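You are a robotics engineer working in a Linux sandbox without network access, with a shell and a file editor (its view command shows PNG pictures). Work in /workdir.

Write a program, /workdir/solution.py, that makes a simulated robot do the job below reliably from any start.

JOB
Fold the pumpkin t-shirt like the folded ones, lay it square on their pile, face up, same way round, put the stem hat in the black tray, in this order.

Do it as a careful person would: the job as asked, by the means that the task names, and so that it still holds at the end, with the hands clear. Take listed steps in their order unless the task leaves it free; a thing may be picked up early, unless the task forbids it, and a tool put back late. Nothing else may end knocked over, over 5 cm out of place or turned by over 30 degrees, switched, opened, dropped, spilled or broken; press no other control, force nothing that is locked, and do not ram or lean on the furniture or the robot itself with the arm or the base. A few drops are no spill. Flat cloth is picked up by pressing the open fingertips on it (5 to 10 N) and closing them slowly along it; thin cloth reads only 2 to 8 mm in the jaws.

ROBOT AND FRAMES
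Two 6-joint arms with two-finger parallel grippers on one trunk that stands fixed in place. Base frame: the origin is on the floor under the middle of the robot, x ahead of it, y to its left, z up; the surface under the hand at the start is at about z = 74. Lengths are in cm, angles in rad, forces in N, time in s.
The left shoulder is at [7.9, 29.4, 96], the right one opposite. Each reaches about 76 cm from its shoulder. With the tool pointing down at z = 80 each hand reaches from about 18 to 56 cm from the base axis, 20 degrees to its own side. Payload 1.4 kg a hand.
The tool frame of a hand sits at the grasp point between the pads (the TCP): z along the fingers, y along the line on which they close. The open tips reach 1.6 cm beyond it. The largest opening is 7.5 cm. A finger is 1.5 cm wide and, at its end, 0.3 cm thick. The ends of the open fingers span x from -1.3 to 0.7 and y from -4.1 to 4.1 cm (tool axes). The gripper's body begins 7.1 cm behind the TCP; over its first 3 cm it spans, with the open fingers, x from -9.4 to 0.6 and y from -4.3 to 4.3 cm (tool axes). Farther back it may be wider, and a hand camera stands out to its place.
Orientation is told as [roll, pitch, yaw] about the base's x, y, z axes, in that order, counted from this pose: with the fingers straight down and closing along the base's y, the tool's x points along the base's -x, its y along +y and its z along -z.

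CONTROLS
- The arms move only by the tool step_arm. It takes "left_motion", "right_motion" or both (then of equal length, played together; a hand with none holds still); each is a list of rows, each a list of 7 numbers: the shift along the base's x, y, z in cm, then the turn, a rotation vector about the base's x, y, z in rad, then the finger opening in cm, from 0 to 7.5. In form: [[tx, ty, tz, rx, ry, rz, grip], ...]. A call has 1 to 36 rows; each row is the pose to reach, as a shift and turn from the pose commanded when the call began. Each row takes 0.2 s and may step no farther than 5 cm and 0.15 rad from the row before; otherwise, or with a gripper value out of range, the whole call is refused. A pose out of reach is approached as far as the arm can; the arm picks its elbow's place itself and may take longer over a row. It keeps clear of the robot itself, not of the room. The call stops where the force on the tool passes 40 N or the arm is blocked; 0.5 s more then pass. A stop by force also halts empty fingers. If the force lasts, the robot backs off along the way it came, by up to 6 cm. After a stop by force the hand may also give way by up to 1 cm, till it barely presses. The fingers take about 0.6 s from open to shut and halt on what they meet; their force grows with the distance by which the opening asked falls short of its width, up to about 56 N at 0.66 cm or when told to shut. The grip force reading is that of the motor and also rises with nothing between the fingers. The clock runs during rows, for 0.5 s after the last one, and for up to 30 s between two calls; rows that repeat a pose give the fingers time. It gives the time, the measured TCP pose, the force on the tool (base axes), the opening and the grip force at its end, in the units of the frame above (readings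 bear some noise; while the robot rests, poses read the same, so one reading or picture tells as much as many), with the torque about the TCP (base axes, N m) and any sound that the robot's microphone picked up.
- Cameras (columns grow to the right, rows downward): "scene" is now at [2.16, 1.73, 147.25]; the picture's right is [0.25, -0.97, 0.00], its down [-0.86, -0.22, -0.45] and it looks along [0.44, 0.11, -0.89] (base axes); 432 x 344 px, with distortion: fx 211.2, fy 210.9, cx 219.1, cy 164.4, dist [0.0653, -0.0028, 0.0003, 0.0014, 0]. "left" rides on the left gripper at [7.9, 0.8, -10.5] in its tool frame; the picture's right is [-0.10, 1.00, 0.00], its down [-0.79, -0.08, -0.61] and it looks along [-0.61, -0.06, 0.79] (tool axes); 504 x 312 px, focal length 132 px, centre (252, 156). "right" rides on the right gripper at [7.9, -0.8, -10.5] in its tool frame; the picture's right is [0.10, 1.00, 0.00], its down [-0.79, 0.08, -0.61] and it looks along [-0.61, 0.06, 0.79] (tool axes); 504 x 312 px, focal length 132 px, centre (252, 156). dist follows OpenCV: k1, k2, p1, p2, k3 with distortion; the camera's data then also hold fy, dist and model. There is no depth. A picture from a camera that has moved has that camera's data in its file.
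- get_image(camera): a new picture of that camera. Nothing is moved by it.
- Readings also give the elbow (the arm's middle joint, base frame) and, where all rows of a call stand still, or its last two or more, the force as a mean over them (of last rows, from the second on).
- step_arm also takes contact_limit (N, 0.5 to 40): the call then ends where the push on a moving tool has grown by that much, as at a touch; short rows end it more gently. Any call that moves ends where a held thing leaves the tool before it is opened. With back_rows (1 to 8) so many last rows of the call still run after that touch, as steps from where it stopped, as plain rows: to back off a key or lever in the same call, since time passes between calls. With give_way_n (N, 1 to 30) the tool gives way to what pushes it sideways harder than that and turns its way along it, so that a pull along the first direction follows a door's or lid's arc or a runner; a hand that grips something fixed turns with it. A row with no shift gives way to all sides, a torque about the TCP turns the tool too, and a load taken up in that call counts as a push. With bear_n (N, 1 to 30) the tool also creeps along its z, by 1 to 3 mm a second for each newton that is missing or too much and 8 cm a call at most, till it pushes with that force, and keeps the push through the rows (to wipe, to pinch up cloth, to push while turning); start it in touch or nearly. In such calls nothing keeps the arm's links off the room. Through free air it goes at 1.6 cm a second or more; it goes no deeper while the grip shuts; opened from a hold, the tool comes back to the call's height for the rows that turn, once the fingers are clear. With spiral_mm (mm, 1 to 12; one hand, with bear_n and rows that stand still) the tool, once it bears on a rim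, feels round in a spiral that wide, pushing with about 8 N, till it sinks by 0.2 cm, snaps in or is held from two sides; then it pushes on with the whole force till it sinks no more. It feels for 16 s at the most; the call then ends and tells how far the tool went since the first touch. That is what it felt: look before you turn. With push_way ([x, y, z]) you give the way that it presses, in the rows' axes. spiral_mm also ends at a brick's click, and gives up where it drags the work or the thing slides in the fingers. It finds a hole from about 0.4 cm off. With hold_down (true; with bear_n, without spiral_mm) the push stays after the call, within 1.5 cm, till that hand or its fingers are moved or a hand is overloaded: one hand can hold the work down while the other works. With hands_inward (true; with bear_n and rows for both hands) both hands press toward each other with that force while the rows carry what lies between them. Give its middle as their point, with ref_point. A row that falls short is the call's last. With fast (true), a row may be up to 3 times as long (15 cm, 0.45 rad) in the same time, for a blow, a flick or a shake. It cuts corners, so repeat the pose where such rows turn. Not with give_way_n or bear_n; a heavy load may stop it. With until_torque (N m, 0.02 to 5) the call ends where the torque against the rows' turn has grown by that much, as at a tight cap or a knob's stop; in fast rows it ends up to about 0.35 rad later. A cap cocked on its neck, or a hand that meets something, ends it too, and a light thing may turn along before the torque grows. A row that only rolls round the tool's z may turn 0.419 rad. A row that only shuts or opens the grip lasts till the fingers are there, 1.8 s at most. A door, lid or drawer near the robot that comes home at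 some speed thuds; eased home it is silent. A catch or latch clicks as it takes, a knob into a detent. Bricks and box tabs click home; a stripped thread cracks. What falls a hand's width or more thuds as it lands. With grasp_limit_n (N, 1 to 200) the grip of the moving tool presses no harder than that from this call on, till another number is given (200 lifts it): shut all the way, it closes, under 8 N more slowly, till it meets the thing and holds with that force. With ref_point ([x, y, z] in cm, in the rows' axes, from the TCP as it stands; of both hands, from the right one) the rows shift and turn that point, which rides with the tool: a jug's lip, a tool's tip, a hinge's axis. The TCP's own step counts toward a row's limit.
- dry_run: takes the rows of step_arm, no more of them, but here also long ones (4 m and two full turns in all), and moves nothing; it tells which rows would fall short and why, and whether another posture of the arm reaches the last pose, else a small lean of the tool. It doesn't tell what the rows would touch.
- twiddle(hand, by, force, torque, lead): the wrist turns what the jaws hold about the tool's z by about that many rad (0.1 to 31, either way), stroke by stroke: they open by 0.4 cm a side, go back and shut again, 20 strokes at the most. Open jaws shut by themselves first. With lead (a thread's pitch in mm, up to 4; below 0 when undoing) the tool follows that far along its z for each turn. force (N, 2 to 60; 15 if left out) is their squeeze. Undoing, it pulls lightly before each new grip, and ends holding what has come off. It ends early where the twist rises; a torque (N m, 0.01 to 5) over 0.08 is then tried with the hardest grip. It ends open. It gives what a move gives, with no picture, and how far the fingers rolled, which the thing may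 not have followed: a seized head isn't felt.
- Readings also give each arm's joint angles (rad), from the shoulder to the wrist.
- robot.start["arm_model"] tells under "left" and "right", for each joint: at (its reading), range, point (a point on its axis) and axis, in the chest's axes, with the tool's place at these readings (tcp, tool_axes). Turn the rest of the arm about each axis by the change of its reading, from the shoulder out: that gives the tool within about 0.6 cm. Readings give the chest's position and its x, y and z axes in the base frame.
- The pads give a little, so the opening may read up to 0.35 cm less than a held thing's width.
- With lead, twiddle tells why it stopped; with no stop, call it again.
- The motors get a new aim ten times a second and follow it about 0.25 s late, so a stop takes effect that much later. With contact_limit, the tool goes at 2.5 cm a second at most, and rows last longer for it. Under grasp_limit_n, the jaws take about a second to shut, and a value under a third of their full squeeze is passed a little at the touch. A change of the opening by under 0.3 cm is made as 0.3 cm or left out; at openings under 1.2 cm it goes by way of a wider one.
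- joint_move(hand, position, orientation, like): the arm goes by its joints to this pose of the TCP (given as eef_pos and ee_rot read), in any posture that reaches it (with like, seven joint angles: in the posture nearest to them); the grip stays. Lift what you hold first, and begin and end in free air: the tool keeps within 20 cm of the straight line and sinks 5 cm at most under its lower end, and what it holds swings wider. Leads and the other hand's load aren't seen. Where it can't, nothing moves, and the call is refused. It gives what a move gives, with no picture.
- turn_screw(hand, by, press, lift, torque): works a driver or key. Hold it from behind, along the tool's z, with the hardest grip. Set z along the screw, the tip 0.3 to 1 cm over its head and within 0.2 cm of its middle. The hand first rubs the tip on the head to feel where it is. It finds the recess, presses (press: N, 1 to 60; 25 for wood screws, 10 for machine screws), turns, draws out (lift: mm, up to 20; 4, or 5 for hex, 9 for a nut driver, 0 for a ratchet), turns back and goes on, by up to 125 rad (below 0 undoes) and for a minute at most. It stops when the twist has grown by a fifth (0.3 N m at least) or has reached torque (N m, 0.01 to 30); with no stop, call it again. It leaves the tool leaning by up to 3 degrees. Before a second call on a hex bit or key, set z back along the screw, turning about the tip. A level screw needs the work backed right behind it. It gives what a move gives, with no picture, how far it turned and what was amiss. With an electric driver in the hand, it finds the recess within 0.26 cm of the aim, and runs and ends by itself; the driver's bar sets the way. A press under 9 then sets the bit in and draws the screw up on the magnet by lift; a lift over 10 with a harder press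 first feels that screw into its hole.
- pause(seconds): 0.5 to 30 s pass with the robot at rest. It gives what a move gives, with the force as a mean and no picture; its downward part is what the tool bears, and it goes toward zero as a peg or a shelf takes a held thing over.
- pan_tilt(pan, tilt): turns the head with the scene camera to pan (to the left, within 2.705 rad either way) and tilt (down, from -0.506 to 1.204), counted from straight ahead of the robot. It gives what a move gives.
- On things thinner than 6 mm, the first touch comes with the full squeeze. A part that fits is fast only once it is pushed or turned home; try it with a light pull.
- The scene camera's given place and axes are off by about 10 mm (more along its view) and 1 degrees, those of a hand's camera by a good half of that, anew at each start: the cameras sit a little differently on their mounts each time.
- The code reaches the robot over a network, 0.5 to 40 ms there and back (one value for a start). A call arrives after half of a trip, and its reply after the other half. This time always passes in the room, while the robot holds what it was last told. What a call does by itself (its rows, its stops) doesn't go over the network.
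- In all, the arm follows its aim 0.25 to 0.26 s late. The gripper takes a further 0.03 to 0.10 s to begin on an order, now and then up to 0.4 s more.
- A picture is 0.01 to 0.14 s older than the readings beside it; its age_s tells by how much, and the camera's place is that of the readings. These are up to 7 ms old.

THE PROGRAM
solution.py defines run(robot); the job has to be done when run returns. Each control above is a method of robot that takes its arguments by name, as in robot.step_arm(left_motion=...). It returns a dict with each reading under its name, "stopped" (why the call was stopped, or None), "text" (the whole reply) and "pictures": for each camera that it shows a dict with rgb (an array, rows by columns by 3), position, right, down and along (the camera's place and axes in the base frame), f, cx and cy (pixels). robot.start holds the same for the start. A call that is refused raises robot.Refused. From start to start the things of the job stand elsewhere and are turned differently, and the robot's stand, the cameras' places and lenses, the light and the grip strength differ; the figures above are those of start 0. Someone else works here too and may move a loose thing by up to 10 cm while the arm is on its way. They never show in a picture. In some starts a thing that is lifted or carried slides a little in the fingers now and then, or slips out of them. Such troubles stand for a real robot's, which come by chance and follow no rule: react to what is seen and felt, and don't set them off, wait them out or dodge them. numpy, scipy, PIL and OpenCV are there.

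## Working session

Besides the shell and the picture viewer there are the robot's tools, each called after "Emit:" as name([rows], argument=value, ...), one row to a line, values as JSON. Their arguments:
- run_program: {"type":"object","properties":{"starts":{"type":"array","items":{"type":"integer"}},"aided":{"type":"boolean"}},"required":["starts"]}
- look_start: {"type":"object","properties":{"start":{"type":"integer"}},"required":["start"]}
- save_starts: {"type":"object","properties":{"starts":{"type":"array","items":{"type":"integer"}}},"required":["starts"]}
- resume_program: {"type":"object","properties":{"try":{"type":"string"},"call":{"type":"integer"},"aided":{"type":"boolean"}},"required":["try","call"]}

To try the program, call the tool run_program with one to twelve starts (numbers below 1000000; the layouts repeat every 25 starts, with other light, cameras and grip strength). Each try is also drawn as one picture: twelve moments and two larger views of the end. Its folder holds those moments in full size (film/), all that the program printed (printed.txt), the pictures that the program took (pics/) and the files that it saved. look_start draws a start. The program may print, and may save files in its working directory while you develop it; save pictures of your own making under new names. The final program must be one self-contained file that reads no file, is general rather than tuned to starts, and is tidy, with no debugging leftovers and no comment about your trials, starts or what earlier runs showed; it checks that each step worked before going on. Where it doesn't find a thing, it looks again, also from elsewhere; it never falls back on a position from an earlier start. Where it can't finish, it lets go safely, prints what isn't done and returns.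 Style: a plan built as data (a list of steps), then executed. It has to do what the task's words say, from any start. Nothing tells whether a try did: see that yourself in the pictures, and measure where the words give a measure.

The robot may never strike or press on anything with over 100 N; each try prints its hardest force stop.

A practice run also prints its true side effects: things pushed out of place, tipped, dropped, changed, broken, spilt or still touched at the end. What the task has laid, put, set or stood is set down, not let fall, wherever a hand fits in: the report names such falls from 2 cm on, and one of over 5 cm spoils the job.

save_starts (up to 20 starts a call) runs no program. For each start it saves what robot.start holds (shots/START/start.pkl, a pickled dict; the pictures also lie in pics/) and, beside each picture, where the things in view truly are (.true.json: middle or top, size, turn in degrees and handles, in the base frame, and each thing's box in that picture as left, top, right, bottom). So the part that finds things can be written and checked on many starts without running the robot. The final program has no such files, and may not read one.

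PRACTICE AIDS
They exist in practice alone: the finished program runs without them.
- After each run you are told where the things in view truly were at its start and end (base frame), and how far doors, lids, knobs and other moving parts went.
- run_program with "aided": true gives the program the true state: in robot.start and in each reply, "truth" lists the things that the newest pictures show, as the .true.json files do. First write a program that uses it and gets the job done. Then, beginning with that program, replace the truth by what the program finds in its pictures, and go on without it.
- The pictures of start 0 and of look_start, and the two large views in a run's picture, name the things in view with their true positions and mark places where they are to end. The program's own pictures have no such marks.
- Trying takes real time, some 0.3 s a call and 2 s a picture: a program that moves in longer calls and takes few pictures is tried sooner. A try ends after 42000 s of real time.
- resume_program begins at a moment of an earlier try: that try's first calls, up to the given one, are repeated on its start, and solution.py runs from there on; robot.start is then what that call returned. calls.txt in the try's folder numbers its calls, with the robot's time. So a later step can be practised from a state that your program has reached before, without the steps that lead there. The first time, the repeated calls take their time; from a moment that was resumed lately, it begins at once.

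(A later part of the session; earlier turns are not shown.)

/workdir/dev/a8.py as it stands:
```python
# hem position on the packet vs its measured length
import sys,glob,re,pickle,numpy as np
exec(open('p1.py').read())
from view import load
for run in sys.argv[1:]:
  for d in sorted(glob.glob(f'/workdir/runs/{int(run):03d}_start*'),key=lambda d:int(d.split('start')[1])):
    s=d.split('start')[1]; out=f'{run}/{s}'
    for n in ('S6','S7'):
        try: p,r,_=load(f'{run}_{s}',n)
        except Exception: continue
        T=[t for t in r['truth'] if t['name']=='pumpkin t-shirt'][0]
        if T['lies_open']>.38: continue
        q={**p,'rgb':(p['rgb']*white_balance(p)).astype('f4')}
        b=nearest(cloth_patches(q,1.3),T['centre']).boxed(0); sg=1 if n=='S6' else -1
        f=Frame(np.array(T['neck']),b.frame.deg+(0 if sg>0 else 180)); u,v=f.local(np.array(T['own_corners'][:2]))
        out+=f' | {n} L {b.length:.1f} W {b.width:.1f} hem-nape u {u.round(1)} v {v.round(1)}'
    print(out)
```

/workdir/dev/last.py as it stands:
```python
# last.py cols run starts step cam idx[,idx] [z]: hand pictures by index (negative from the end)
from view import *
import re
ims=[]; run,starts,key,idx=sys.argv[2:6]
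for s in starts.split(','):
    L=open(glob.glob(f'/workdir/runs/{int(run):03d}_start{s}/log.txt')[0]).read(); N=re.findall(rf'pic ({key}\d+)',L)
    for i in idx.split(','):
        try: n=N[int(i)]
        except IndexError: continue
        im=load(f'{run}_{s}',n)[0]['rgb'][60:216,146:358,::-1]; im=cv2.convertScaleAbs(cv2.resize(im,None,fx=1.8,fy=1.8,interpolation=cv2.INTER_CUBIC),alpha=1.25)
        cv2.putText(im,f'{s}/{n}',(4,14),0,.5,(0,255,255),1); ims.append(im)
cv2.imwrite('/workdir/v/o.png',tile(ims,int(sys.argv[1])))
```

Emit:
run_program(starts=[100,101,102,103,104,105,106,107,108,109,110,111], aided=true)

```text
start 100: the program ran to its end; ended at 285 s after 233 calls; force stops 0; side effects: none; picture: runs/024_start100/film.png
truly, at the start (base frame, cm): pumpkin t-shirt middle [39.7, 18.5, 74.2], its own corners (two of the hem, then the upper outer ends) [[19.2, 3.4, 74.2], [19.2, 33.6, 74.3], [49.8, 41.5, 74.3], [49.8, -4.5, 74.3]], the middle of its top edge [57.7, 18.5, 74.2], 100% lying open; stem hat middle [62.2, -5.8, 76.3], turned 137.0 degrees; tray top [47.7, -21.5, 74.4], turned -90.0 degrees; folded pumpkin t-shirt middle [28.5, -16.6, 77.0], turned -89.0 degrees; folded pumpkin t-shirt middle [29.2, -17.2, 75.0], turned -91.0 degrees; black tray middle [47.7, -21.5, 74.9], turned -90.0 degrees; blue plug middle [40.2, 49.6, 74.7], turned 90.0 degrees; red plug middle [48.2, 49.3, 74.7], turned 90.0 degrees; yellow plug middle [44.2, 56.6, 74.7], turned 90.0 degrees
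truly, at the end (base frame, cm): pumpkin t-shirt middle [27.5, -13.6, 79.8], its own corners (two of the hem, then the upper outer ends) [[37.5, -3.0, 74.7], [28.4, -20.5, 79.8], [31.5, -12.2, 80.2], [30.0, -16.8, 78.8]], the middle of its top edge [31.3, -10.5, 83.0], 26% lying open; stem hat middle [47.7, -22.1, 76.7], turned 168.0 degrees; tray top [47.7, -21.5, 74.4], turned -90.0 degrees; blue plug middle [40.2, 49.6, 74.7], turned 90.0 degrees; yellow plug middle [44.2, 56.6, 74.7], turned 90.0 degrees; red plug middle [48.2, 49.3, 74.7], turned 90.0 degrees; black plug middle [36.2, 70.3, 74.7], turned 90.0 degrees; folded pumpkin t-shirt middle [28.5, -16.6, 77.0], turned -89.0 degrees; folded pumpkin t-shirt middle [29.2, -17.2, 75.0], turned -91.0 degrees; black tray middle [47.7, -21.5, 74.9], turned -90.0 degrees; red tie bar middle [55.7, -63.8, 75.2], turned 0.0 degrees

start 101: the program ran to its end; ended at 320 s after 273 calls; force stops 1, the hardest at 40 N; side effects: none; picture: runs/024_start101/film.png
truly, at the start (base frame, cm): pumpkin t-shirt middle [41.1, 25.0, 74.2], its own corners (two of the hem, then the upper outer ends) [[20.3, 10.3, 74.2], [20.8, 40.4, 74.3], [51.5, 47.9, 74.3], [50.8, 1.8, 74.3]], the middle of its top edge [59.1, 24.7, 74.2], 100% lying open; stem hat middle [57.7, 2.3, 76.3], turned -64.0 degrees; tray top [47.7, -16.5, 74.4], turned -90.0 degrees; red tie bar middle [55.7, -58.8, 75.2], turned 0.0 degrees; blue eye lever middle [56.5, -63.5, 75.3], turned 0.0 degrees; blue eye lever middle [56.5, -68.5, 75.3], turned 0.0 degrees; folded pumpkin t-shirt middle [28.0, -11.1, 77.0], turned -90.0 degrees; eyeball middle [65.7, -60.8, 75.7], turned -125.0 degrees; folded pumpkin t-shirt middle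 [28.6, -11.7, 75.0], turned -93.0 degrees; black tray middle [47.7, -16.5, 74.9], turned -90.0 degrees; blue plug middle [40.2, 54.6, 74.7], turned 90.0 degrees; eyeball middle [65.7, -68.0, 75.7], turned -65.0 degrees; red plug middle [48.2, 54.3, 74.7], turned 90.0 degrees
truly, at the end (base frame, cm): pumpkin t-shirt middle [24.0, -11.6, 80.0], its own corners (two of the hem, then the upper outer ends) [[33.2, -2.6, 79.7], [26.8, -1.9, 75.9], [26.4, -10.0, 82.9], [23.0, -13.1, 80.3]], the middle of its top edge [27.9, -17.8, 82.3], 25% lying open; stem hat middle [47.8, -16.6, 76.7], turned -59.0 degrees; tray top [47.7, -16.5, 74.4], turned -90.0 degrees; black tray middle [47.7, -16.5, 74.9], turned -90.0 degrees; folded pumpkin t-shirt middle [28.0, -11.1, 77.0], turned -90.0 degrees; folded pumpkin t-shirt middle [28.6, -11.7, 75.0], turned -93.0 degrees; black plug middle [36.2, 75.3, 74.7], turned 90.0 degrees
Trouble in 'lay the shirt on the pile': row 1 steps farther than a row can; nothing moved
Trouble in 'put the hat in the tray': the hat is not to be seen
Trouble in 'put the hat in the tray': stopped in row 18 (left hand): the arm was blocked (forearm on something outside); the commanded pose is now the measured one

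start 102: the program ran to its end; ended at 299 s after 232 calls; force stops 0; side effects: none; picture: runs/024_start102/film.png
truly, at the start (base frame, cm): pumpkin t-shirt middle [38.0, 15.1, 74.2], its own corners (two of the hem, then the upper outer ends) [[18.2, -0.8, 74.2], [16.8, 29.3, 74.3], [47.1, 38.6, 74.3], [49.1, -7.4, 74.3]], the middle of its top edge [56.0, 15.9, 74.2], 100% lying open; stem hat middle [56.0, -11.6, 76.3], turned -92.0 degrees; tray top [47.7, -26.5, 74.4], turned -90.0 degrees; red tie bar middle [55.7, -68.8, 75.2], turned 0.0 degrees; folded pumpkin t-shirt middle [28.5, -21.6, 77.0], turned -89.0 degrees; folded pumpkin t-shirt middle [29.2, -22.2, 75.0], turned -91.0 degrees; black tray middle [47.7, -26.5, 74.9], turned -90.0 degrees; blue eye lever middle [56.5, -73.5, 75.3], turned 0.0 degrees; blue plug middle [40.2, 44.6, 74.7], turned 90.0 degrees; blue eye lever middle [56.5, -78.5, 75.3], turned 0.0 degrees; eyeball middle [65.7, -70.8, 75.7], turned -125.0 degrees; red plug middle [48.2, 44.3, 74.7], turned 90.0 degrees
truly, at the end (base frame, cm): pumpkin t-shirt middle [30.6, -22.3, 80.5], its own corners (two of the hem, then the upper outer ends) [[31.1, -14.2, 82.6], [27.9, -25.3, 83.9], [25.5, -23.0, 80.4], [32.6, -27.4, 80.8]], the middle of its top edge [25.5, -31.9, 78.0], 19% lying open; stem hat middle [48.2, -26.6, 76.7], turned -111.0 degrees; tray top [47.7, -26.5, 74.4], turned -90.0 degrees; blue plug middle [40.2, 44.6, 74.7], turned 90.0 degrees; folded pumpkin t-shirt middle [28.5, -21.6, 77.0], turned -89.0 degrees; folded pumpkin t-shirt middle [29.2, -22.2, 75.0], turned -91.0 degrees; black plug middle [36.2, 65.3, 74.7], turned 90.0 degrees; yellow plug middle [44.2, 51.6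, 74.7], turned 90.0 degrees; red plug middle [48.2, 44.3, 74.7], turned 90.0 degrees; black tray middle [47.7, -26.5, 74.9], turned -90.0 degrees; black lead middle [35.5, 79.6, 74.6]
Trouble in 'put the hat in the tray': the fingers missed the hat

start 103: the program ran to its end; ended at 458 s after 350 calls; force stops 0; side effects: none; picture: runs/024_start103/film.png
truly, at the start (base frame, cm): pumpkin t-shirt middle [43.6, 9.3, 74.2], its own corners (two of the hem, then the upper outer ends) [[23.3, -6.0, 74.2], [22.9, 24.1, 74.3], [53.4, 32.4, 74.3], [54.0, -13.6, 74.3]], the middle of its top edge [61.6, 9.5, 74.2], 100% lying open; stem hat middle [60.7, -19.6, 76.3], turned -112.0 degrees; tray top [52.7, -31.5, 74.4], turned -90.0 degrees; folded pumpkin t-shirt middle [33.3, -25.8, 77.0], turned -90.0 degrees; folded pumpkin t-shirt middle [33.9, -26.4, 75.0], turned -92.0 degrees; black tray middle [52.7, -31.5, 74.9], turned -90.0 degrees; blue plug middle [45.2, 39.6, 74.7], turned 90.0 degrees
truly, at the end (base frame, cm): pumpkin t-shirt middle [32.8, -27.2, 79.9], its own corners (two of the hem, then the upper outer ends) [[29.0, -16.9, 80.7], [40.1, -28.4, 78.7], [36.4, -25.9, 79.1], [34.5, -26.0, 78.7]], the middle of its top edge [41.7, -26.6, 79.9], 24% lying open; stem hat middle [52.8, -31.4, 76.7], turned -134.0 degrees; tray top [52.7, -31.5, 74.4], turned -90.0 degrees; folded pumpkin t-shirt middle [33.3, -25.8, 77.0], turned -90.0 degrees; folded pumpkin t-shirt middle [33.9, -26.4, 75.0], turned -92.0 degrees; black plug middle [41.2, 60.3, 74.7], turned 90.0 degrees; blue plug middle [45.2, 39.6, 74.7], turned 90.0 degrees; yellow plug middle [49.2, 46.6, 74.7], turned 90.0 degrees; black tray middle [52.7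, -31.5, 74.9], turned -90.0 degrees; red plug middle [53.2, 39.3, 74.7], turned 90.0 degrees; black lead middle [40.5, 74.6, 74.6]
Trouble in 'lay the shirt on the pile': the fingers do not get hold of the cloth
Trouble in 'put the hat in the tray': the fingers missed the hat
Trouble in 'put the hat in the tray': the fingers missed the hat
Trouble in 'put the hat in the tray': the fingers missed the hat
Trouble in 'put the hat in the tray': the fingers missed the hat

start 104: the program ran to its end; ended at 328 s after 256 calls; force stops 1, the hardest at 61 N; side effects: cs tee is still touched; picture: runs/024_start104/film.png
truly, at the start (base frame, cm): pumpkin t-shirt middle [40.0, 9.7, 74.2], its own corners (two of the hem, then the upper outer ends) [[19.6, -5.5, 74.2], [19.4, 24.6, 74.2], [49.9, 32.8, 74.3], [50.2, -13.2, 74.3]], the middle of its top edge [58.0, 9.8, 74.2], 100% lying open; stem hat middle [55.1, -15.7, 76.3], turned -140.0 degrees; tray top [47.7, -31.5, 74.4], turned -90.0 degrees; folded pumpkin t-shirt middle [28.1, -23.9, 77.0], turned -92.0 degrees; folded pumpkin t-shirt middle [28.7, -24.6, 75.0], turned -94.0 degrees; black tray middle [47.7, -31.5, 74.9], turned -90.0 degrees
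truly, at the end (base frame, cm): pumpkin t-shirt middle [20.6, -25.6, 79.7], its own corners (two of the hem, then the upper outer ends) [[19.2, -14.2, 78.1], [16.3, -26.2, 78.9], [15.8, -26.8, 76.3], [23.2, -32.6, 81.5]], the middle of its top edge [16.1, -32.0, 79.7], 23% lying open; stem hat middle [48.2, -32.0, 76.7], turned -160.0 degrees; tray top [47.7, -31.5, 74.4], turned -90.0 degrees; black plug middle [36.2, 60.3, 74.7], turned 90.0 degrees; folded pumpkin t-shirt middle [28.1, -23.9, 77.0], turned -92.0 degrees; blue plug middle [40.2, 39.6, 74.7], turned 90.0 degrees; folded pumpkin t-shirt middle [28.7, -24.6, 75.0], turned -94.0 degrees; yellow plug middle [44.2, 46.6, 74.7], turned 90.0 degrees; red plug middle [48.2, 39.3, 74.7], turned 90.0 degrees; black tray middle [47.7, -31.5, 74.9], turned -90.0 degrees; black lead middle [35.5, 74.6, 74.6]
Trouble in 'lay the shirt on the pile': row 1 steps farther than a row can; nothing moved
Trouble in 'lay the shirt on the pile': stopped in row 3 (left hand): the force on the tool passed its limit at 61 N (the readings are from after the stop) (forearm on the other arm); the commanded pose is now the measured one

start 105: the program ran to its end; ended at 257 s after 214 calls; force stops 0; side effects: none; picture: runs/024_start105/film.png
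truly, at the start (base frame, cm): pumpkin t-shirt middle [38.0, 20.1, 74.2], its own corners (two of the hem, then the upper outer ends) [[18.2, 4.1, 74.2], [16.8, 34.2, 74.2], [46.9, 43.6, 74.3], [49.2, -2.4, 74.3]], the middle of its top edge [56.0, 21.0, 74.2], 100% lying open; stem hat middle [52.9, -11.2, 76.3], turned -96.0 degrees; tray top [47.7, -21.5, 74.4], turned -90.0 degrees; folded pumpkin t-shirt middle [27.6, -14.7, 77.0], turned -89.0 degrees; blue plug middle [40.2, 49.6, 74.7], turned 90.0 degrees; folded pumpkin t-shirt middle [28.3, -15.4, 75.0], turned -92.0 degrees; black tray middle [47.7, -21.5, 74.9], turned -90.0 degrees; red plug middle [48.2, 49.3, 74.7], turned 90.0 degrees; red tie bar middle [55.7, -63.8, 75.2], turned 0.0 degrees; blue eye lever middle [56.5, -68.5, 75.3], turned 0.0 degrees
truly, at the end (base frame, cm): pumpkin t-shirt middle [25.9, -16.7, 79.9], its own corners (two of the hem, then the upper outer ends) [[37.0, -10.5, 80.3], [35.7, -17.0, 79.1], [26.0, -11.4, 80.5], [23.8, -7.3, 78.2]], the middle of its top edge [24.0, -23.9, 82.7], 29% lying open; stem hat middle [47.5, -21.7, 76.7], turned -107.0 degrees; tray top [47.7, -21.5, 74.4], turned -90.0 degrees; blue plug middle [40.2, 49.6, 74.7], turned 90.0 degrees; yellow plug middle [44.2, 56.6, 74.7], turned 90.0 degrees; red plug middle [48.2, 49.3, 74.7], turned 90.0 degrees; black plug middle [36.2, 70.3, 74.7], turned 90.0 degrees; folded pumpkin t-shirt middle [27.6, -14.7, 77.0], turned -89.0 degrees; folded pumpkin t-shirt middle [28.3, -15.4, 75.0], turned -92.0 degrees; black tray middle [47.7, -21.5, 74.9], turned -90.0 degrees; red tie bar middle [55.7, -63.8, 75.2], turned 0.0 degrees
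Trouble in 'lay the shirt on the pile': stopped in row 1 (left hand): the arm was blocked (hand on the other arm); the commanded pose is now the measured one

start 106: the program ran to its end; ended at 329 s after 262 calls; force stops 0; side effects: none; picture: runs/024_start106/film.png
truly, at the start (base frame, cm): pumpkin t-shirt middle [42.7, 19.8, 74.2], its own corners (two of the hem, then the upper outer ends) [[21.7, 5.3, 74.2], [22.6, 35.4, 74.3], [53.5, 42.5, 74.3], [52.1, -3.5, 74.3]], the middle of its top edge [60.7, 19.3, 74.2], 100% lying open; stem hat middle [58.6, -9.2, 76.3], turned -106.0 degrees; tray top [52.7, -21.5, 74.4], turned -90.0 degrees; folded pumpkin t-shirt middle [33.1, -16.1, 77.0], turned -88.0 degrees; folded pumpkin t-shirt middle [33.8, -16.7, 75.0], turned -90.0 degrees; black tray middle [52.7, -21.5, 74.9], turned -90.0 degrees
truly, at the end (base frame, cm): pumpkin t-shirt middle [31.9, -15.1, 79.7], its own corners (two of the hem, then the upper outer ends) [[40.6, -6.2, 79.9], [39.1, -22.4, 81.0], [35.1, -14.4, 79.5], [35.7, -11.1, 80.3]], the middle of its top edge [39.3, -14.0, 81.2], 27% lying open; stem hat middle [52.4, -21.4, 76.7], turned -105.0 degrees; tray top [52.7, -21.5, 74.4], turned -90.0 degrees; blue plug middle [45.2, 49.6, 74.7], turned 90.0 degrees; yellow plug middle [49.2, 56.6, 74.7], turned 90.0 degrees; black plug middle [41.2, 70.3, 74.7], turned 90.0 degrees; folded pumpkin t-shirt middle [33.1, -16.1, 77.0], turned -88.0 degrees; red plug middle [53.2, 49.3, 74.7], turned 90.0 degrees; folded pumpkin t-shirt middle [33.8, -16.7, 75.0], turned -90.0 degrees; black tray middle [52.7, -21.5, 74.9], turned -90.0 degrees
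Trouble in 'put the hat in the tray': the fingers missed the hat

start 107: the program ran to its end; ended at 311 s after 248 calls; force stops 0; side effects: none; picture: runs/024_start107/film.png
truly, at the start (base frame, cm): pumpkin t-shirt middle [39.7, 23.5, 74.2], its own corners (two of the hem, then the upper outer ends) [[19.2, 8.4, 74.2], [19.2, 38.6, 74.3], [49.8, 46.5, 74.3], [49.8, 0.5, 74.3]], the middle of its top edge [57.7, 23.5, 74.2], 100% lying open; stem hat middle [52.7, -5.8, 76.3], turned -72.0 degrees; tray top [47.7, -16.5, 74.4], turned -90.0 degrees; red tie bar middle [55.7, -58.8, 75.2], turned 0.0 degrees; blue eye lever middle [56.5, -63.5, 75.3], turned 0.0 degrees; blue eye lever middle [56.5, -68.5, 75.3], turned 0.0 degrees; folded pumpkin t-shirt middle [28.2, -11.6, 77.0], turned -87.0 degrees; eyeball middle [65.7, -60.8, 75.7], turned -125.0 degrees; black tray middle [47.7, -16.5, 74.9], turned -90.0 degrees; folded pumpkin t-shirt middle [28.9, -12.2, 75.0], turned -89.0 degrees; eyeball middle [65.7, -68.0, 75.7], turned -65.0 degrees
truly, at the end (base frame, cm): pumpkin t-shirt middle [26.2, -7.2, 79.1], its own corners (two of the hem, then the upper outer ends) [[32.9, 2.9, 80.5], [28.3, -17.6, 81.7], [26.9, -1.5, 78.4], [26.5, -3.1, 79.0]], the middle of its top edge [28.2, -2.3, 74.5], 27% lying open; stem hat middle [47.6, -15.9, 76.7], turned -83.0 degrees; tray top [47.7, -16.5, 74.4], turned -90.0 degrees; blue plug middle [40.2, 54.6, 74.7], turned 90.0 degrees; yellow plug middle [44.2, 61.6, 74.7], turned 90.0 degrees; red plug middle [48.2, 54.3, 74.7], turned 90.0 degrees; black plug middle [36.2, 75.3, 74.7], turned 90.0 degrees; folded pumpkin t-shirt middle [28.2, -11.6, 77.0], turned -87.0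 degrees; folded pumpkin t-shirt middle [28.9, -12.2, 75.0], turned -89.0 degrees; red tie bar middle [55.7, -58.8, 75.2], turned 0.0 degrees; black tray middle [47.7, -16.5, 74.9], turned -90.0 degrees; blue eye lever middle [56.5, -63.5, 75.3], turned 0.0 degrees
Trouble in 'put the hat in the tray': the fingers missed the hat

start 108: the program ran to its end; ended at 217 s after 176 calls; force stops 0; side effects: none; picture: runs/024_start108/film.png
truly, at the start (base frame, cm): pumpkin t-shirt middle [44.3, 14.6, 74.2], its own corners (two of the hem, then the upper outer ends) [[24.4, -1.3, 74.2], [23.2, 28.8, 74.3], [53.5, 38.0, 74.3], [55.3, -8.0, 74.3]], the middle of its top edge [62.3, 15.3, 74.2], 100% lying open; stem hat middle [60.3, -15.6, 76.3], turned 111.0 degrees; tray top [52.7, -26.5, 74.4], turned -90.0 degrees; folded pumpkin t-shirt middle [33.4, -19.4, 77.0], turned -85.0 degrees; folded pumpkin t-shirt middle [34.1, -19.8, 75.0], turned -87.0 degrees; red tie bar middle [60.7, -68.8, 75.2], turned 0.0 degrees; black tray middle [52.7, -26.5, 74.9], turned -90.0 degrees; blue eye lever middle [61.5, -73.5, 75.3], turned 0.0 degrees; blue eye lever middle [61.5, -78.5, 75.3], turned 0.0 degrees
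truly, at the end (base frame, cm): pumpkin t-shirt middle [33.0, -19.5, 79.9], its own corners (two of the hem, then the upper outer ends) [[43.4, -13.7, 78.8], [40.4, -21.8, 78.7], [34.7, -14.3, 79.6], [29.2, -22.1, 79.0]], the middle of its top edge [39.5, -17.2, 80.3], 24% lying open; stem hat middle [53.2, -27.2, 76.7], turned 121.0 degrees; tray top [52.7, -26.5, 74.4], turned -90.0 degrees; blue plug middle [45.2, 44.6, 74.7], turned 90.0 degrees; black plug middle [41.2, 65.3, 74.7], turned 90.0 degrees; folded pumpkin t-shirt middle [33.4, -19.4, 77.0], turned -85.0 degrees; yellow plug middle [49.2, 51.6, 74.7], turned 90.0 degrees; folded pumpkin t-shirt middle [34.1, -19.8, 75.0], turned -87.0 degrees; red plug middle [53.2, 44.3, 74.7], turned 90.0 degrees; black tray middle [52.7, -26.5, 74.9], turned -90.0 degrees; black lead middle [40.5, 79.6, 74.6]

start 109: the program ran to its end; ended at 173 s after 145 calls; force stops 0; side effects: none; picture: runs/024_start109/film.png
truly, at the start (base frame, cm): pumpkin t-shirt middle [37.7, 25.2, 74.2], its own corners (two of the hem, then the upper outer ends) [[17.7, 9.5, 74.2], [16.7, 39.6, 74.2], [47.0, 48.6, 74.3], [48.5, 2.5, 74.3]], the middle of its top edge [55.7, 25.8, 74.2], 100% lying open; stem hat middle [55.5, 1.6, 76.3], turned 169.0 degrees; tray top [47.7, -16.5, 74.4], turned -90.0 degrees; folded pumpkin t-shirt middle [28.2, -9.8, 77.0], turned -89.0 degrees; folded pumpkin t-shirt middle [28.8, -10.5, 75.0], turned -92.0 degrees; black tray middle [47.7, -16.5, 74.9], turned -90.0 degrees; blue plug middle [40.2, 54.6, 74.7], turned 90.0 degrees; red plug middle [48.2, 54.3, 74.7], turned 90.0 degrees
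truly, at the end (base frame, cm): pumpkin t-shirt middle [47.8, 24.1, 74.8], its own corners (two of the hem, then the upper outer ends) [[27.7, 23.4, 75.7], [29.1, 27.1, 74.6], [60.1, 19.3, 75.0], [59.2, 27.0, 77.5]], the middle of its top edge [65.0, 24.8, 74.2], 47% lying open; stem hat middle [55.5, 1.6, 76.3], turned 169.0 degrees; tray top [47.7, -16.5, 74.4], turned -90.0 degrees; blue plug middle [40.2, 54.6, 74.7], turned 90.0 degrees; yellow plug middle [44.2, 61.6, 74.7], turned 90.0 degrees; red plug middle [48.2, 54.3, 74.7], turned 90.0 degrees; folded pumpkin t-shirt middle [28.2, -9.8, 77.0], turned -89.0 degrees; folded pumpkin t-shirt middle [28.8, -10.5, 75.0], turned -92.0 degrees; red tie bar middle [55.7, -58.8, 75.2], turned 0.0 degrees; black tray middle [47.7, -16.5, 74.9], turned -90.0 degrees
Trouble in 'fold the hem up to the collar': the fingers do not get hold of the cloth
Trouble in 'fold the hem up to the collar': the fingers do not get hold of the cloth
Not done: fold the hem up to the collar; turn the folded shirt round; measure the pile; lay the shirt on the pile; put the hat in the tray

start 110: the program ran to its end; ended at 218 s after 176 calls; force stops 0; side effects: none; picture: runs/024_start110/film.png
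truly, at the start (base frame, cm): pumpkin t-shirt middle [47.3, 14.7, 74.2], its own corners (two of the hem, then the upper outer ends) [[26.2, 0.4, 74.2], [27.4, 30.5, 74.2], [58.2, 37.3, 74.3], [56.5, -8.7, 74.3]], the middle of its top edge [65.3, 14.0, 74.2], 100% lying open; stem hat middle [56.9, -14.4, 76.3], turned -6.0 degrees; tray top [52.7, -26.5, 74.4], turned -90.0 degrees; folded pumpkin t-shirt middle [32.7, -19.5, 77.0], turned -89.0 degrees; folded pumpkin t-shirt middle [33.4, -20.2, 75.0], turned -92.0 degrees; black tray middle [52.7, -26.5, 74.9], turned -90.0 degrees
truly, at the end (base frame, cm): pumpkin t-shirt middle [31.2, -20.0, 79.7], its own corners (two of the hem, then the upper outer ends) [[38.4, -15.9, 80.1], [41.6, -22.4, 80.3], [31.8, -16.8, 79.3], [30.6, -16.3, 79.6]], the middle of its top edge [38.3, -20.3, 80.7], 28% lying open; stem hat middle [52.6, -26.6, 76.7], turned -20.0 degrees; tray top [52.7, -26.5, 74.4], turned -90.0 degrees; blue plug middle [45.2, 44.6, 74.7], turned 90.0 degrees; black plug middle [41.2, 65.3, 74.7], turned 90.0 degrees; folded pumpkin t-shirt middle [32.7, -19.5, 77.0], turned -89.0 degrees; yellow plug middle [49.2, 51.6, 74.7], turned 90.0 degrees; folded pumpkin t-shirt middle [33.4, -20.2, 75.0], turned -92.0 degrees; red plug middle [53.2, 44.3, 74.7], turned 90.0 degrees; black lead middle [40.5, 79.6, 74.6]; black tray middle [52.7, -26.5, 74.9], turned -90.0 degrees

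start 111: the program ran to its end; ended at 280 s after 222 calls; force stops 0; side effects: none; picture: runs/024_start111/film.png
truly, at the start (base frame, cm): pumpkin t-shirt middle [40.7, 10.6, 74.2], its own corners (two of the hem, then the upper outer ends) [[20.2, -4.5, 74.2], [20.1, 25.6, 74.2], [50.7, 33.7, 74.3], [50.9, -12.4, 74.3]], the middle of its top edge [58.7, 10.7, 74.2], 100% lying open; stem hat middle [63.7, -19.2, 76.3], turned 158.0 degrees; tray top [52.7, -31.5, 74.4], turned -90.0 degrees; folded pumpkin t-shirt middle [32.9, -23.2, 77.0], turned -85.0 degrees; folded pumpkin t-shirt middle [33.6, -23.7, 75.0], turned -88.0 degrees; black tray middle [52.7, -31.5, 74.9], turned -90.0 degrees; blue plug middle [45.2, 39.6, 74.7], turned 90.0 degrees; red plug middle [53.2, 39.3, 74.7], turned 90.0 degrees; yellow plug middle [49.2, 46.6, 74.7], turned 90.0 degrees
truly, at the end (base frame, cm): pumpkin t-shirt middle [33.3, -22.0, 79.9], its own corners (two of the hem, then the upper outer ends) [[40.6, -16.6, 80.1], [38.7, -19.8, 78.6], [37.7, -20.4, 80.4], [37.3, -24.8, 78.7]], the middle of its top edge [39.8, -19.6, 79.8], 23% lying open; stem hat middle [52.5, -31.7, 76.7], turned 172.0 degrees; tray top [52.7, -31.5, 74.4], turned -90.0 degrees; folded pumpkin t-shirt middle [32.9, -23.2, 77.0], turned -85.0 degrees; folded pumpkin t-shirt middle [33.6, -23.7, 75.0], turned -88.0 degrees; black plug middle [41.2, 60.3, 74.7], turned 90.0 degrees; blue plug middle [45.2, 39.6, 74.7], turned 90.0 degrees; yellow plug middle [49.2, 46.6, 74.7], turned 90.0 degrees; red plug middle [53.2, 39.3, 74.7], turned 90.0 degrees; black tray middle [52.7, -31.5, 74.9], turned -90.0 degrees
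Trouble in 'put the hat in the tray': the fingers missed the hat
```

```bash
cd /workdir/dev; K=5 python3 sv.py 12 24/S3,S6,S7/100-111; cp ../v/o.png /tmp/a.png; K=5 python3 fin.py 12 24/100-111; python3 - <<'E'
import cv2,numpy as np
a=cv2.imread('/tmp/a.png'); b=cv2.imread('/workdir/v/o.png'); w=max(a.shape[1],b.shape[1])
cv2.imwrite('/workdir/v/o.png',np.vstack([cv2.copyMakeBorder(x,0,0,0,w-x.shape[1],0) for x in (a,b)]))
E
python3 a1.py 24; python3 a8.py 24
```

```text
100 w[25.7 15.8 16.5] hem v[-12.8  14.9] tipL[32.8 -3.3] tipR[32.8  0.1] top78.9 |l o0.22 in0.9 d[ 3.  22.   3.8] n1 |l o0.25 in-0.6 d[ 1.9 20.9  2.3] n3
101 w[21.8 16.5 17.7] hem v[-12.8   4.6] tipL[32.9 -2.6] tipR[30.7  3.4] top78.0 |l o0.22 in0.6 d[ 2.6 21.7  3.6] n1 |l o0.18 in-0.4 d[ 1.8 20.9  3.1] n1
102 w[19.1 14.9 16.2] hem v[-9.1  8.1] tipL[31.9 -2.6] tipR[32.8  1.8] top79.0 |l o0.22 in1.4 d[ 2.5 21.7  3.5] n1 |l o0.22 in0.6 d[ 1.9 20.9  2.2] n3
103 w[18.9 15.2 17.4] hem v[-9.8  6.6] tipL[31.7 -0.4] tipR[32.2  1.6] top79.2 |l o0.2 in1.0 d[ 2.3 21.7  4.3] n2 |r o0.17 in2.5 d[ 0.5 21.3  4.2] n1
104 w[18.6 14.5 16.4] hem v[-9.6  7.2] tipL[32.2 -5.3] tipR[32.   7.5] top77.0 |l o0.23 in1.4 d[ 2.1 21.8  3.4] n2 |r o0.24 in1.0 d[ 0.2 21.1  4. ] n2
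105 w[13.8 16.  17.8] hem v[-1.6  3.5] tipL[32.3 -4.6] tipR[30.7  3.2] top78.3 |l o0.23 in1.1 d[ 2.7 21.8  3.5] n2 |l o0.18 in0.4 d[ 1.8 20.8  3.2] n1
106 w[26.8 15.5 17. ] hem v[-13.8  13.8] tipL[34.  -1.2] tipR[33.2 -1.7] top79.7 |l o0.22 in0.5 d[ 2.5 21.7  4. ] n1 |l o0.15 in-0.6 d[ 1.9 21.   2. ] n1
107 w[26.3 16.3 17.8] hem v[-13.5  12.4] tipL[32.2 -4.7] tipR[33.6  1.1] top77.6 |l o0.22 in0.6 d[ 2.5 21.7  3.5] n4 |l o0.18 in-0.4 d[ 2.1 21.1  2.9] n1
108 w[19.1 14.8 16.3] hem v[-8.3  8.9] tipL[33.  -4.6] tipR[29.9  2. ] top79.7 |l o0.26 in1.2 d[ 2.6 21.6  3.8] n1 |l o0.18 in0.6 d[ 1.8 20.9  2.9] n1
109 w[12.5 15.3 17.5] hem v[-0.9  2.2] tipL[33.8 -5.7] tipR[32.7  1.9] top78.2 |l o0.23 in1.7 d[ 2.8 21.8  3.4] n1 |l o0.19 in1.6 d[ 1.8 21.   3.3] n1
110 w[19.6 15.9 18.2] hem v[-0.7 10.3] tipL[31.5 -3.9] tipR[32.9 -1.8] top79.3 |l o0.14 in0.8 d[ 2.2 21.9  3.9] n2 |l o0.14 in1.3 d[ 2.5 20.8  3.4] n2
111 w[13.4 15.6 17.1] hem v[-3.3  1.2] tipL[33.6 -1.5] tipR[30.6  2.6] top77.1 |l o0.23 in1.1 d[ 2.3 22.1  4.2] n2 |r o0.38 in2.8 d[ 0.6 21.2  4.4] n1
24/100 | S6 L 18.7 W 17.6 hem-nape u [-0.2 -1.5] v [-8.2  1.8] | S7 L 20.0 W 17.7 hem-nape u [-0.2 -1.5] v [-9.   1.9]
24/101 | S6 L 19.4 W 16.8 hem-nape u [-1.5 -4.9] v [-6.5  4. ] | S7 L 20.8 W 16.9 hem-nape u [-1.7 -4.7] v [-6.8  3.9]
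24/102 | S6 L 18.4 W 16.2 hem-nape u [-0.6 -3.3] v [-6.2  4.6] | S7 L 19.0 W 16.9 hem-nape u [ 0.  -2.7] v [-6.6  3.5]
24/103 | S6 L 18.6 W 17.4 hem-nape u [-1.7 -4.4] v [-7.6  3.8] | S7 L 20.1 W 17.4 hem-nape u [-2.7 -4.1] v [-7.8  2.8]
24/104 | S6 L 18.8 W 15.7 hem-nape u [-0.1 -3.3] v [-5.5  2.7] | S7 L 20.0 W 16.1 hem-nape u [ 0.3 -2.8] v [-5.6  2.6]
24/105 | S6 L 18.6 W 16.6 hem-nape u [-0.1 -4. ] v [-1.   5.3] | S7 L 19.6 W 16.6 hem-nape u [ 0.1 -3.3] v [-1.2  5.3]
24/106 | S6 L 19.0 W 17.2 hem-nape u [-1.3 -2.2] v [-7.2  6.5] | S7 L 19.8 W 17.4 hem-nape u [-0.8 -2. ] v [-7.5  5.6]
24/107 | S6 L 19.3 W 18.2 hem-nape u [-0.8 -1.7] v [-7.   3.6] | S7 L 20.4 W 18.5 hem-nape u [-1.5 -1.1] v [-6.9  3.8]
24/108 | S6 L 19.0 W 15.4 hem-nape u [ 0.2 -4.9] v [-3.4  5.1] | S7 L 19.9 W 15.6 hem-nape u [-0.2 -4.4] v [-4.   4.9]
24/109
24/110 | S6 L 19.0 W 16.9 hem-nape u [-3.5 -2.1] v [-4.4  2.9] | S7 L 20.0 W 17.3 hem-nape u [-2.9 -2.1] v [-4.   2.6]
24/111 | S6 L 19.4 W 15.9 hem-nape u [-3.1 -4.9] v [-1.6  2.6] | S7 L 20.6 W 15.9 hem-nape u [-3.2 -4.7] v [-2.4  2. ]
```

View /workdir/v/o.png

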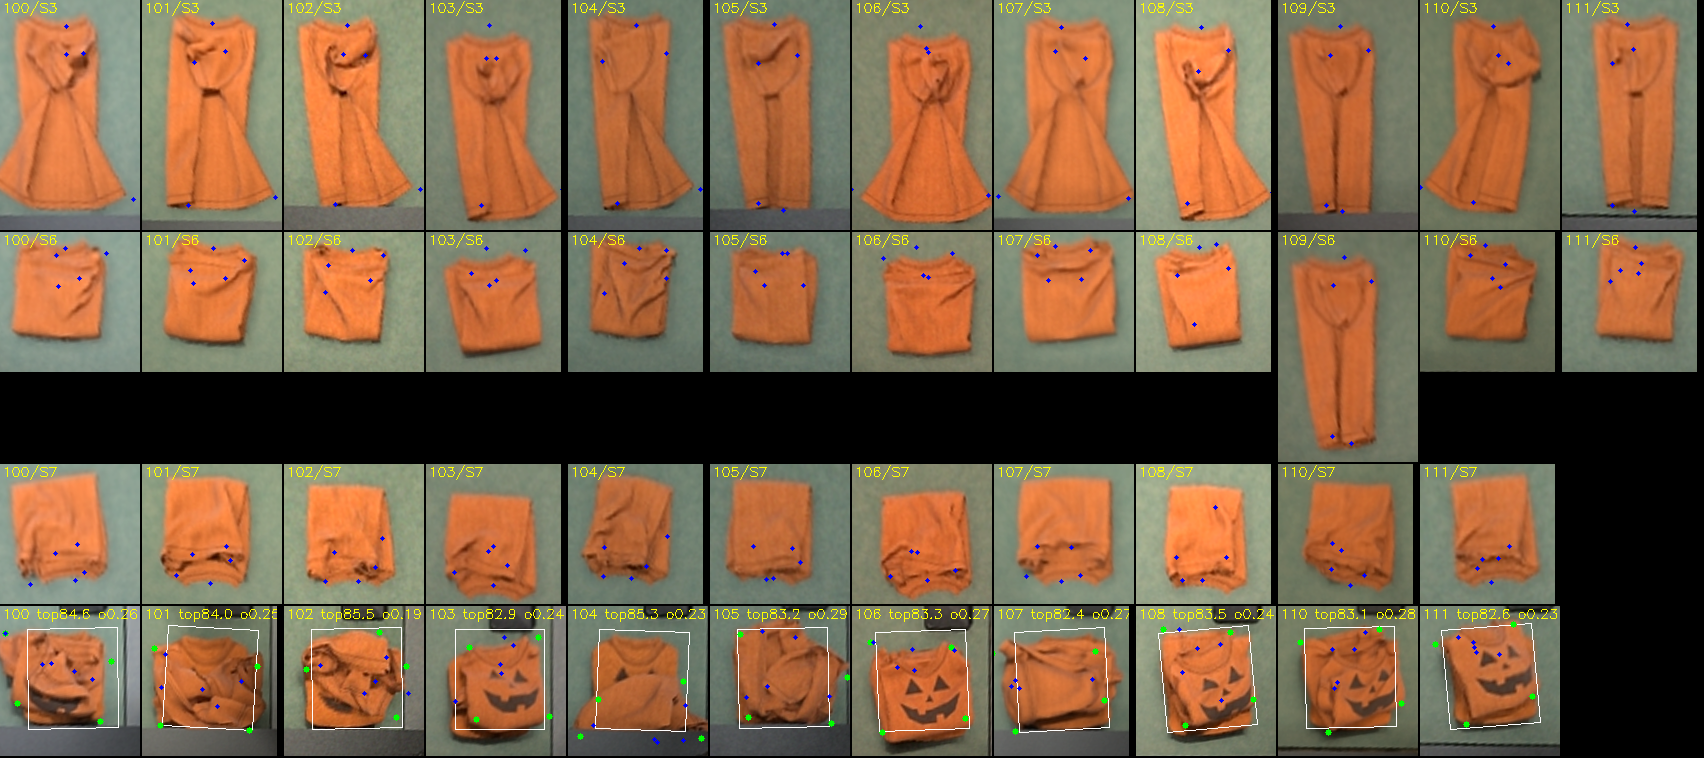

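```bash
cd /workdir/dev; K=5 python3 sv.py 9 24/S2/100,101,102,103,104,106,107,108,110 24/S5/100,101,102,103,104,106,107,108,110; cp ../v/o.png /tmp/a.png; python3 last.py 4 24 101,102,105,104 3l -2,-1; python3 - <<'E'
import cv2,numpy as np
a=cv2.imread('/tmp/a.png'); b=cv2.imread('/workdir/v/o.png'); w=max(a.shape[1],b.shape[1])
cv2.imwrite('/workdir/v/o.png',np.vstack([cv2.copyMakeBorder(x,0,0,0,w-x.shape[1],0) for x in (a,b)]))
E
python3 a1.py 21; sed -n '/== 2/,/== 4/p' ../runs/024_start100/log.txt | grep -v -E "match|rise|park|land_on|come" | cut -c1-170
```

```text
75 w[20.6 15.1 16.1] hem v[-11.4   7.8] tipL[31.1 -5.6] tipR[30.2  5.1] top77.4 |l o0.2 in0.5 d[ 1.4 24.7  3.7] n1 |l o0.23 in-0.1 d[ 1.4 21.4  2.3] n1
76 w[16.  17.  17.8] hem v[-3.   5.6] tipL[31.7 -5.4] tipR[30.6  3.7] top76.9 |l o0.22 in0.6 d[ 2.5 23.5  4.1] n1 |l o0.22 in-0.0 d[ 1.2 22.1  3.1] n1
77 w[20.4 15.5 15.7] hem v[-10.1   8.8] tipL[31.6 -5.7] tipR[31.2  3.5] top79.0 |l o0.24 in1.2 d[ 1.7 23.9  3.9] n1 |l o0.2 in1.3 d[ 1.8 19.7  3.1] n3
78 w[ 9.9 14.7 18.7] hem v[0.9 6.3] tipL[32.6 -3.9] tipR[35.3  4.2] top77.8 |l o0.25 in0.7 d[ 2.7 23.1  3.9] n1 |r o0.15 in2.7 d[ 4.6 25.3  2.7] n2
79 w[19.5 18.6 18.3] hem v[-6.  7.] tipL[30.1 -4.3] tipR[28.3  3.2] top76.8 |l o0.26 in1.8 d[ 1.4 20.4  3.7] n1 |r o0.26 in1.5 d[-0.9 18.6  3.9] n1
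80 w[18.  17.6 16.8] hem v[-5.2  6.2] tipL[29.5 -5.6] tipR[29.4 -0.4] top77.9 |l o0.27 in1.6 d[ 1.3 21.9  3.7] n1 |l o0.15 in0.6 d[ 1.  20.5  3.5] n1
81 w[15.6 16.9 17.8] hem v[-5.6  2.9] tipL[30.6 -3.8] tipR[29.7  4.5] top77.4 |l o0.24 in1.2 d[ 2.1 20.5  4.1] n2 |l o0.19 in0.1 d[ 2.6 23.3  2.7] n3
82 w[15.8 17.1 18.3] hem v[-3.2  4.8] tipL[31.3 -5.5] tipR[31.8  3.3] top76.7 |l o0.26 in0.2 d[ 2.1 23.7  3.9] n1 |l o0.25 in0.2 d[ 1.8 22.   3.4] n1
83 w[14.8 15.4 15.1] hem v[1.7 6.1] tipL[31.2 -5.8] tipR[31.3  5.3] top78.5 |l o0.23 in1.0 d[ 1.1 23.4  3.9] n1 |l o0.26 in1.4 d[ 0.7 20.6  3.2] n2
84 w[16.  17.1 18.3] hem v[-3.   5.2] tipL[30.9 -4.6] tipR[30.   4.3] top77.3 |l o0.31 in1.6 d[ 0.8 21.3  3.6] n1 |l o0.2 in1.7 d[ 1.1 21.3  3.7] n1
85 w[15.1 15.6 15.9] hem v[-1.1  1. ] tipL[31.1 -5.9] tipR[30.2 -1.8] top80.1 |l o0.22 in1.1 d[ 1.  22.7  3.9] n1 |l o0.17 in1.8 d[ 0.3 20.   3.3] n2
86 w[11.4 14.6 17.2] hem v[-0.5  7.4] tipL[31.1 -7.3] tipR[33.8  3.8] top76.9 |l o0.28 in1.3 d[ 1.8 25.2  3.9] n1 |r o0.14 in2.4 d[ 3.1 22.5  3.7] n2
== 2 fold the left side in (call 7) bias [0. 0.]
10 pic 2s0 [[19.2, 3.4, 74.2], [19.2, 33.6, 74.3], [49.8, 41.5, 74.3], [49.8, -4.5, 74.3]] [57.7, 18.5, 74.2] 74.8
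12 pic 2l0 [[19.2, 3.4, 74.2], [19.2, 33.6, 74.3], [49.8, 41.5, 74.3], [49.8, -4.5, 74.3]] [57.7, 18.5, 74.2] 74.8
14 pic 2l1 [[19.2, 3.4, 74.2], [19.2, 33.6, 74.3], [49.8, 41.5, 74.3], [49.8, -4.5, 74.3]] [57.7, 18.5, 74.2] 74.8
16 [22] press l[48.8 41.7 74.1][0 -1 0] F[-1 1 3] o3.68/0 
17 pic 2l2 [[19.2, 3.4, 74.2], [19.2, 33.6, 74.3], [49.7, 41.4, 74.2], [49.8, -4.5, 74.3]] [57.7, 18.5, 74.2] 74.8
18 [24] pinch_up l[48.8 40.6 74.1][1 -1 1] F[2 1 6] o0.22/56 
19 [25] lift l[48.3 40.4 75.5][1 1 1] F[-1 1 -1] o0.22/55 
20 [28] swing l[51.2 21.4 84. ][-1 -2 0] F[-3 0 0] o0.22/56 
21 [29] swing l[51.8 18.6 77.9][-1 -3 0] F[0 0 0] o0.22/56 
22 pic 2l3 [[19.9, 3.9, 74.2], [24.7, 32.4, 74.6], [52.6, 19.3, 77.9], [50.6, -3.2, 74.2]] [57.7, 20.1, 74.2] 79.4
23 [31] release l[51.4 16.7 83.5][-1 -2 0] F[-2 0 -1] o2.5/0 
24 pic 2l4 [[19.9, 3.9, 74.2], [24.7, 32.4, 74.6], [52.2, 16.3, 75.6], [50.6, -3.2, 74.2]] [57.7, 20.1, 74.2] 77.0
27 pic 2s1 [[19.9, 3.9, 74.2], [24.7, 32.4, 74.6], [52.2, 16.3, 75.6], [50.6, -3.2, 74.2]] [57.7, 20.1, 74.2] 77.0
  > after: True shirt [20.8  20.69] 0.4 out [ 5.28 12.78] [ 30.32 -22.87]
== 3 fold the right side in (call 27) bias [-1.8 -0.5]
28 pic 3s0 [[19.9, 3.9, 74.2], [24.7, 32.4, 74.6], [52.2, 16.3, 75.6], [50.6, -3.2, 74.2]] [57.7, 20.1, 74.2] 77.0
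30 pic 3l0 [[19.9, 3.9, 74.2], [24.7, 32.4, 74.6], [52.2, 16.3, 75.6], [50.6, -3.2, 74.2]] [57.7, 20.1, 74.2] 77.0
32 pic 3l1 [[19.9, 3.9, 74.2], [24.7, 32.4, 74.6], [52.2, 16.3, 75.6], [50.6, -3.2, 74.2]] [57.7, 20.1, 74.2] 77.0
34 [43] press l[48.8 -5. 74.8][-1 -19 1] F[1 0 4] o3.7/1 
35 pic 3l2 [[19.9, 3.9, 74.2], [24.7, 32.4, 74.6], [52.2, 16.3, 75.6], [50.6, -3.2, 74.2]] [57.7, 20.1, 74.2] 77.0
37 [46] press l[48.5 -4.7 75.9][-2 -19 1] F[0 0 0] o3.7/0 
38 [48] press l[48.6 -4.8 74.9][-2 -20 1] F[0 -1 6] o3.7/1 
39 pic 3l3 [[19.9, 3.9, 74.2], [24.7, 32.4, 74.6], [52.2, 16.3, 75.6], [50.6, -3.2, 74.2]] [57.7, 20.1, 74.2] 77.0
40 [51] pinch_up l[48.9 -3.8 74.9][-3 -21 1] F[1 -2 7] o0.25/11 
41 [52] lift l[48.9 -3.8 77.4][-1 -19 0] F[0 1 0] o0.25/11 
42 [55] swing l[50.9 14.8 84.4][-1 -4 1] F[3 -1 0] o0.25/11 
43 [56] swing l[50.8 17.1 77.2][0 -2 0] F[1 -1 0] o0.25/11 
44 pic 3l4 [[23.1, 4.3, 74.2], [25.6, 32.0, 74.6], [52.2, 14.3, 75.2], [52.1, 17.0, 76.7]] [57.8, 17.7, 74.2] 78.8
45 [58] release l[50.5 19.2 82.4][0 -1 1] F[-1 1 0] o2.51/0 
46 pic 3l5 [[23.1, 4.3, 74.2], [25.6, 32.0, 74.6], [52.2, 14.3, 75.2], [52.1, 17.7, 76.6]] [57.8, 17.7, 74.2] 78.9
49 pic 3s1 [[23.1, 4.3, 74.2], [25.6, 32.0, 74.6], [52.2, 14.3, 75.2], [52.1, 17.7, 76.6]] [57.8, 17.7, 74.2] 78.9
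  > after: True shirt [21.13 19.21] 1.4 out [ 6.21 13.89] [  3.56 -13.05]
== 4 pull the hem clear of the robot (call 49) bias [-1.8 -0.5]
```

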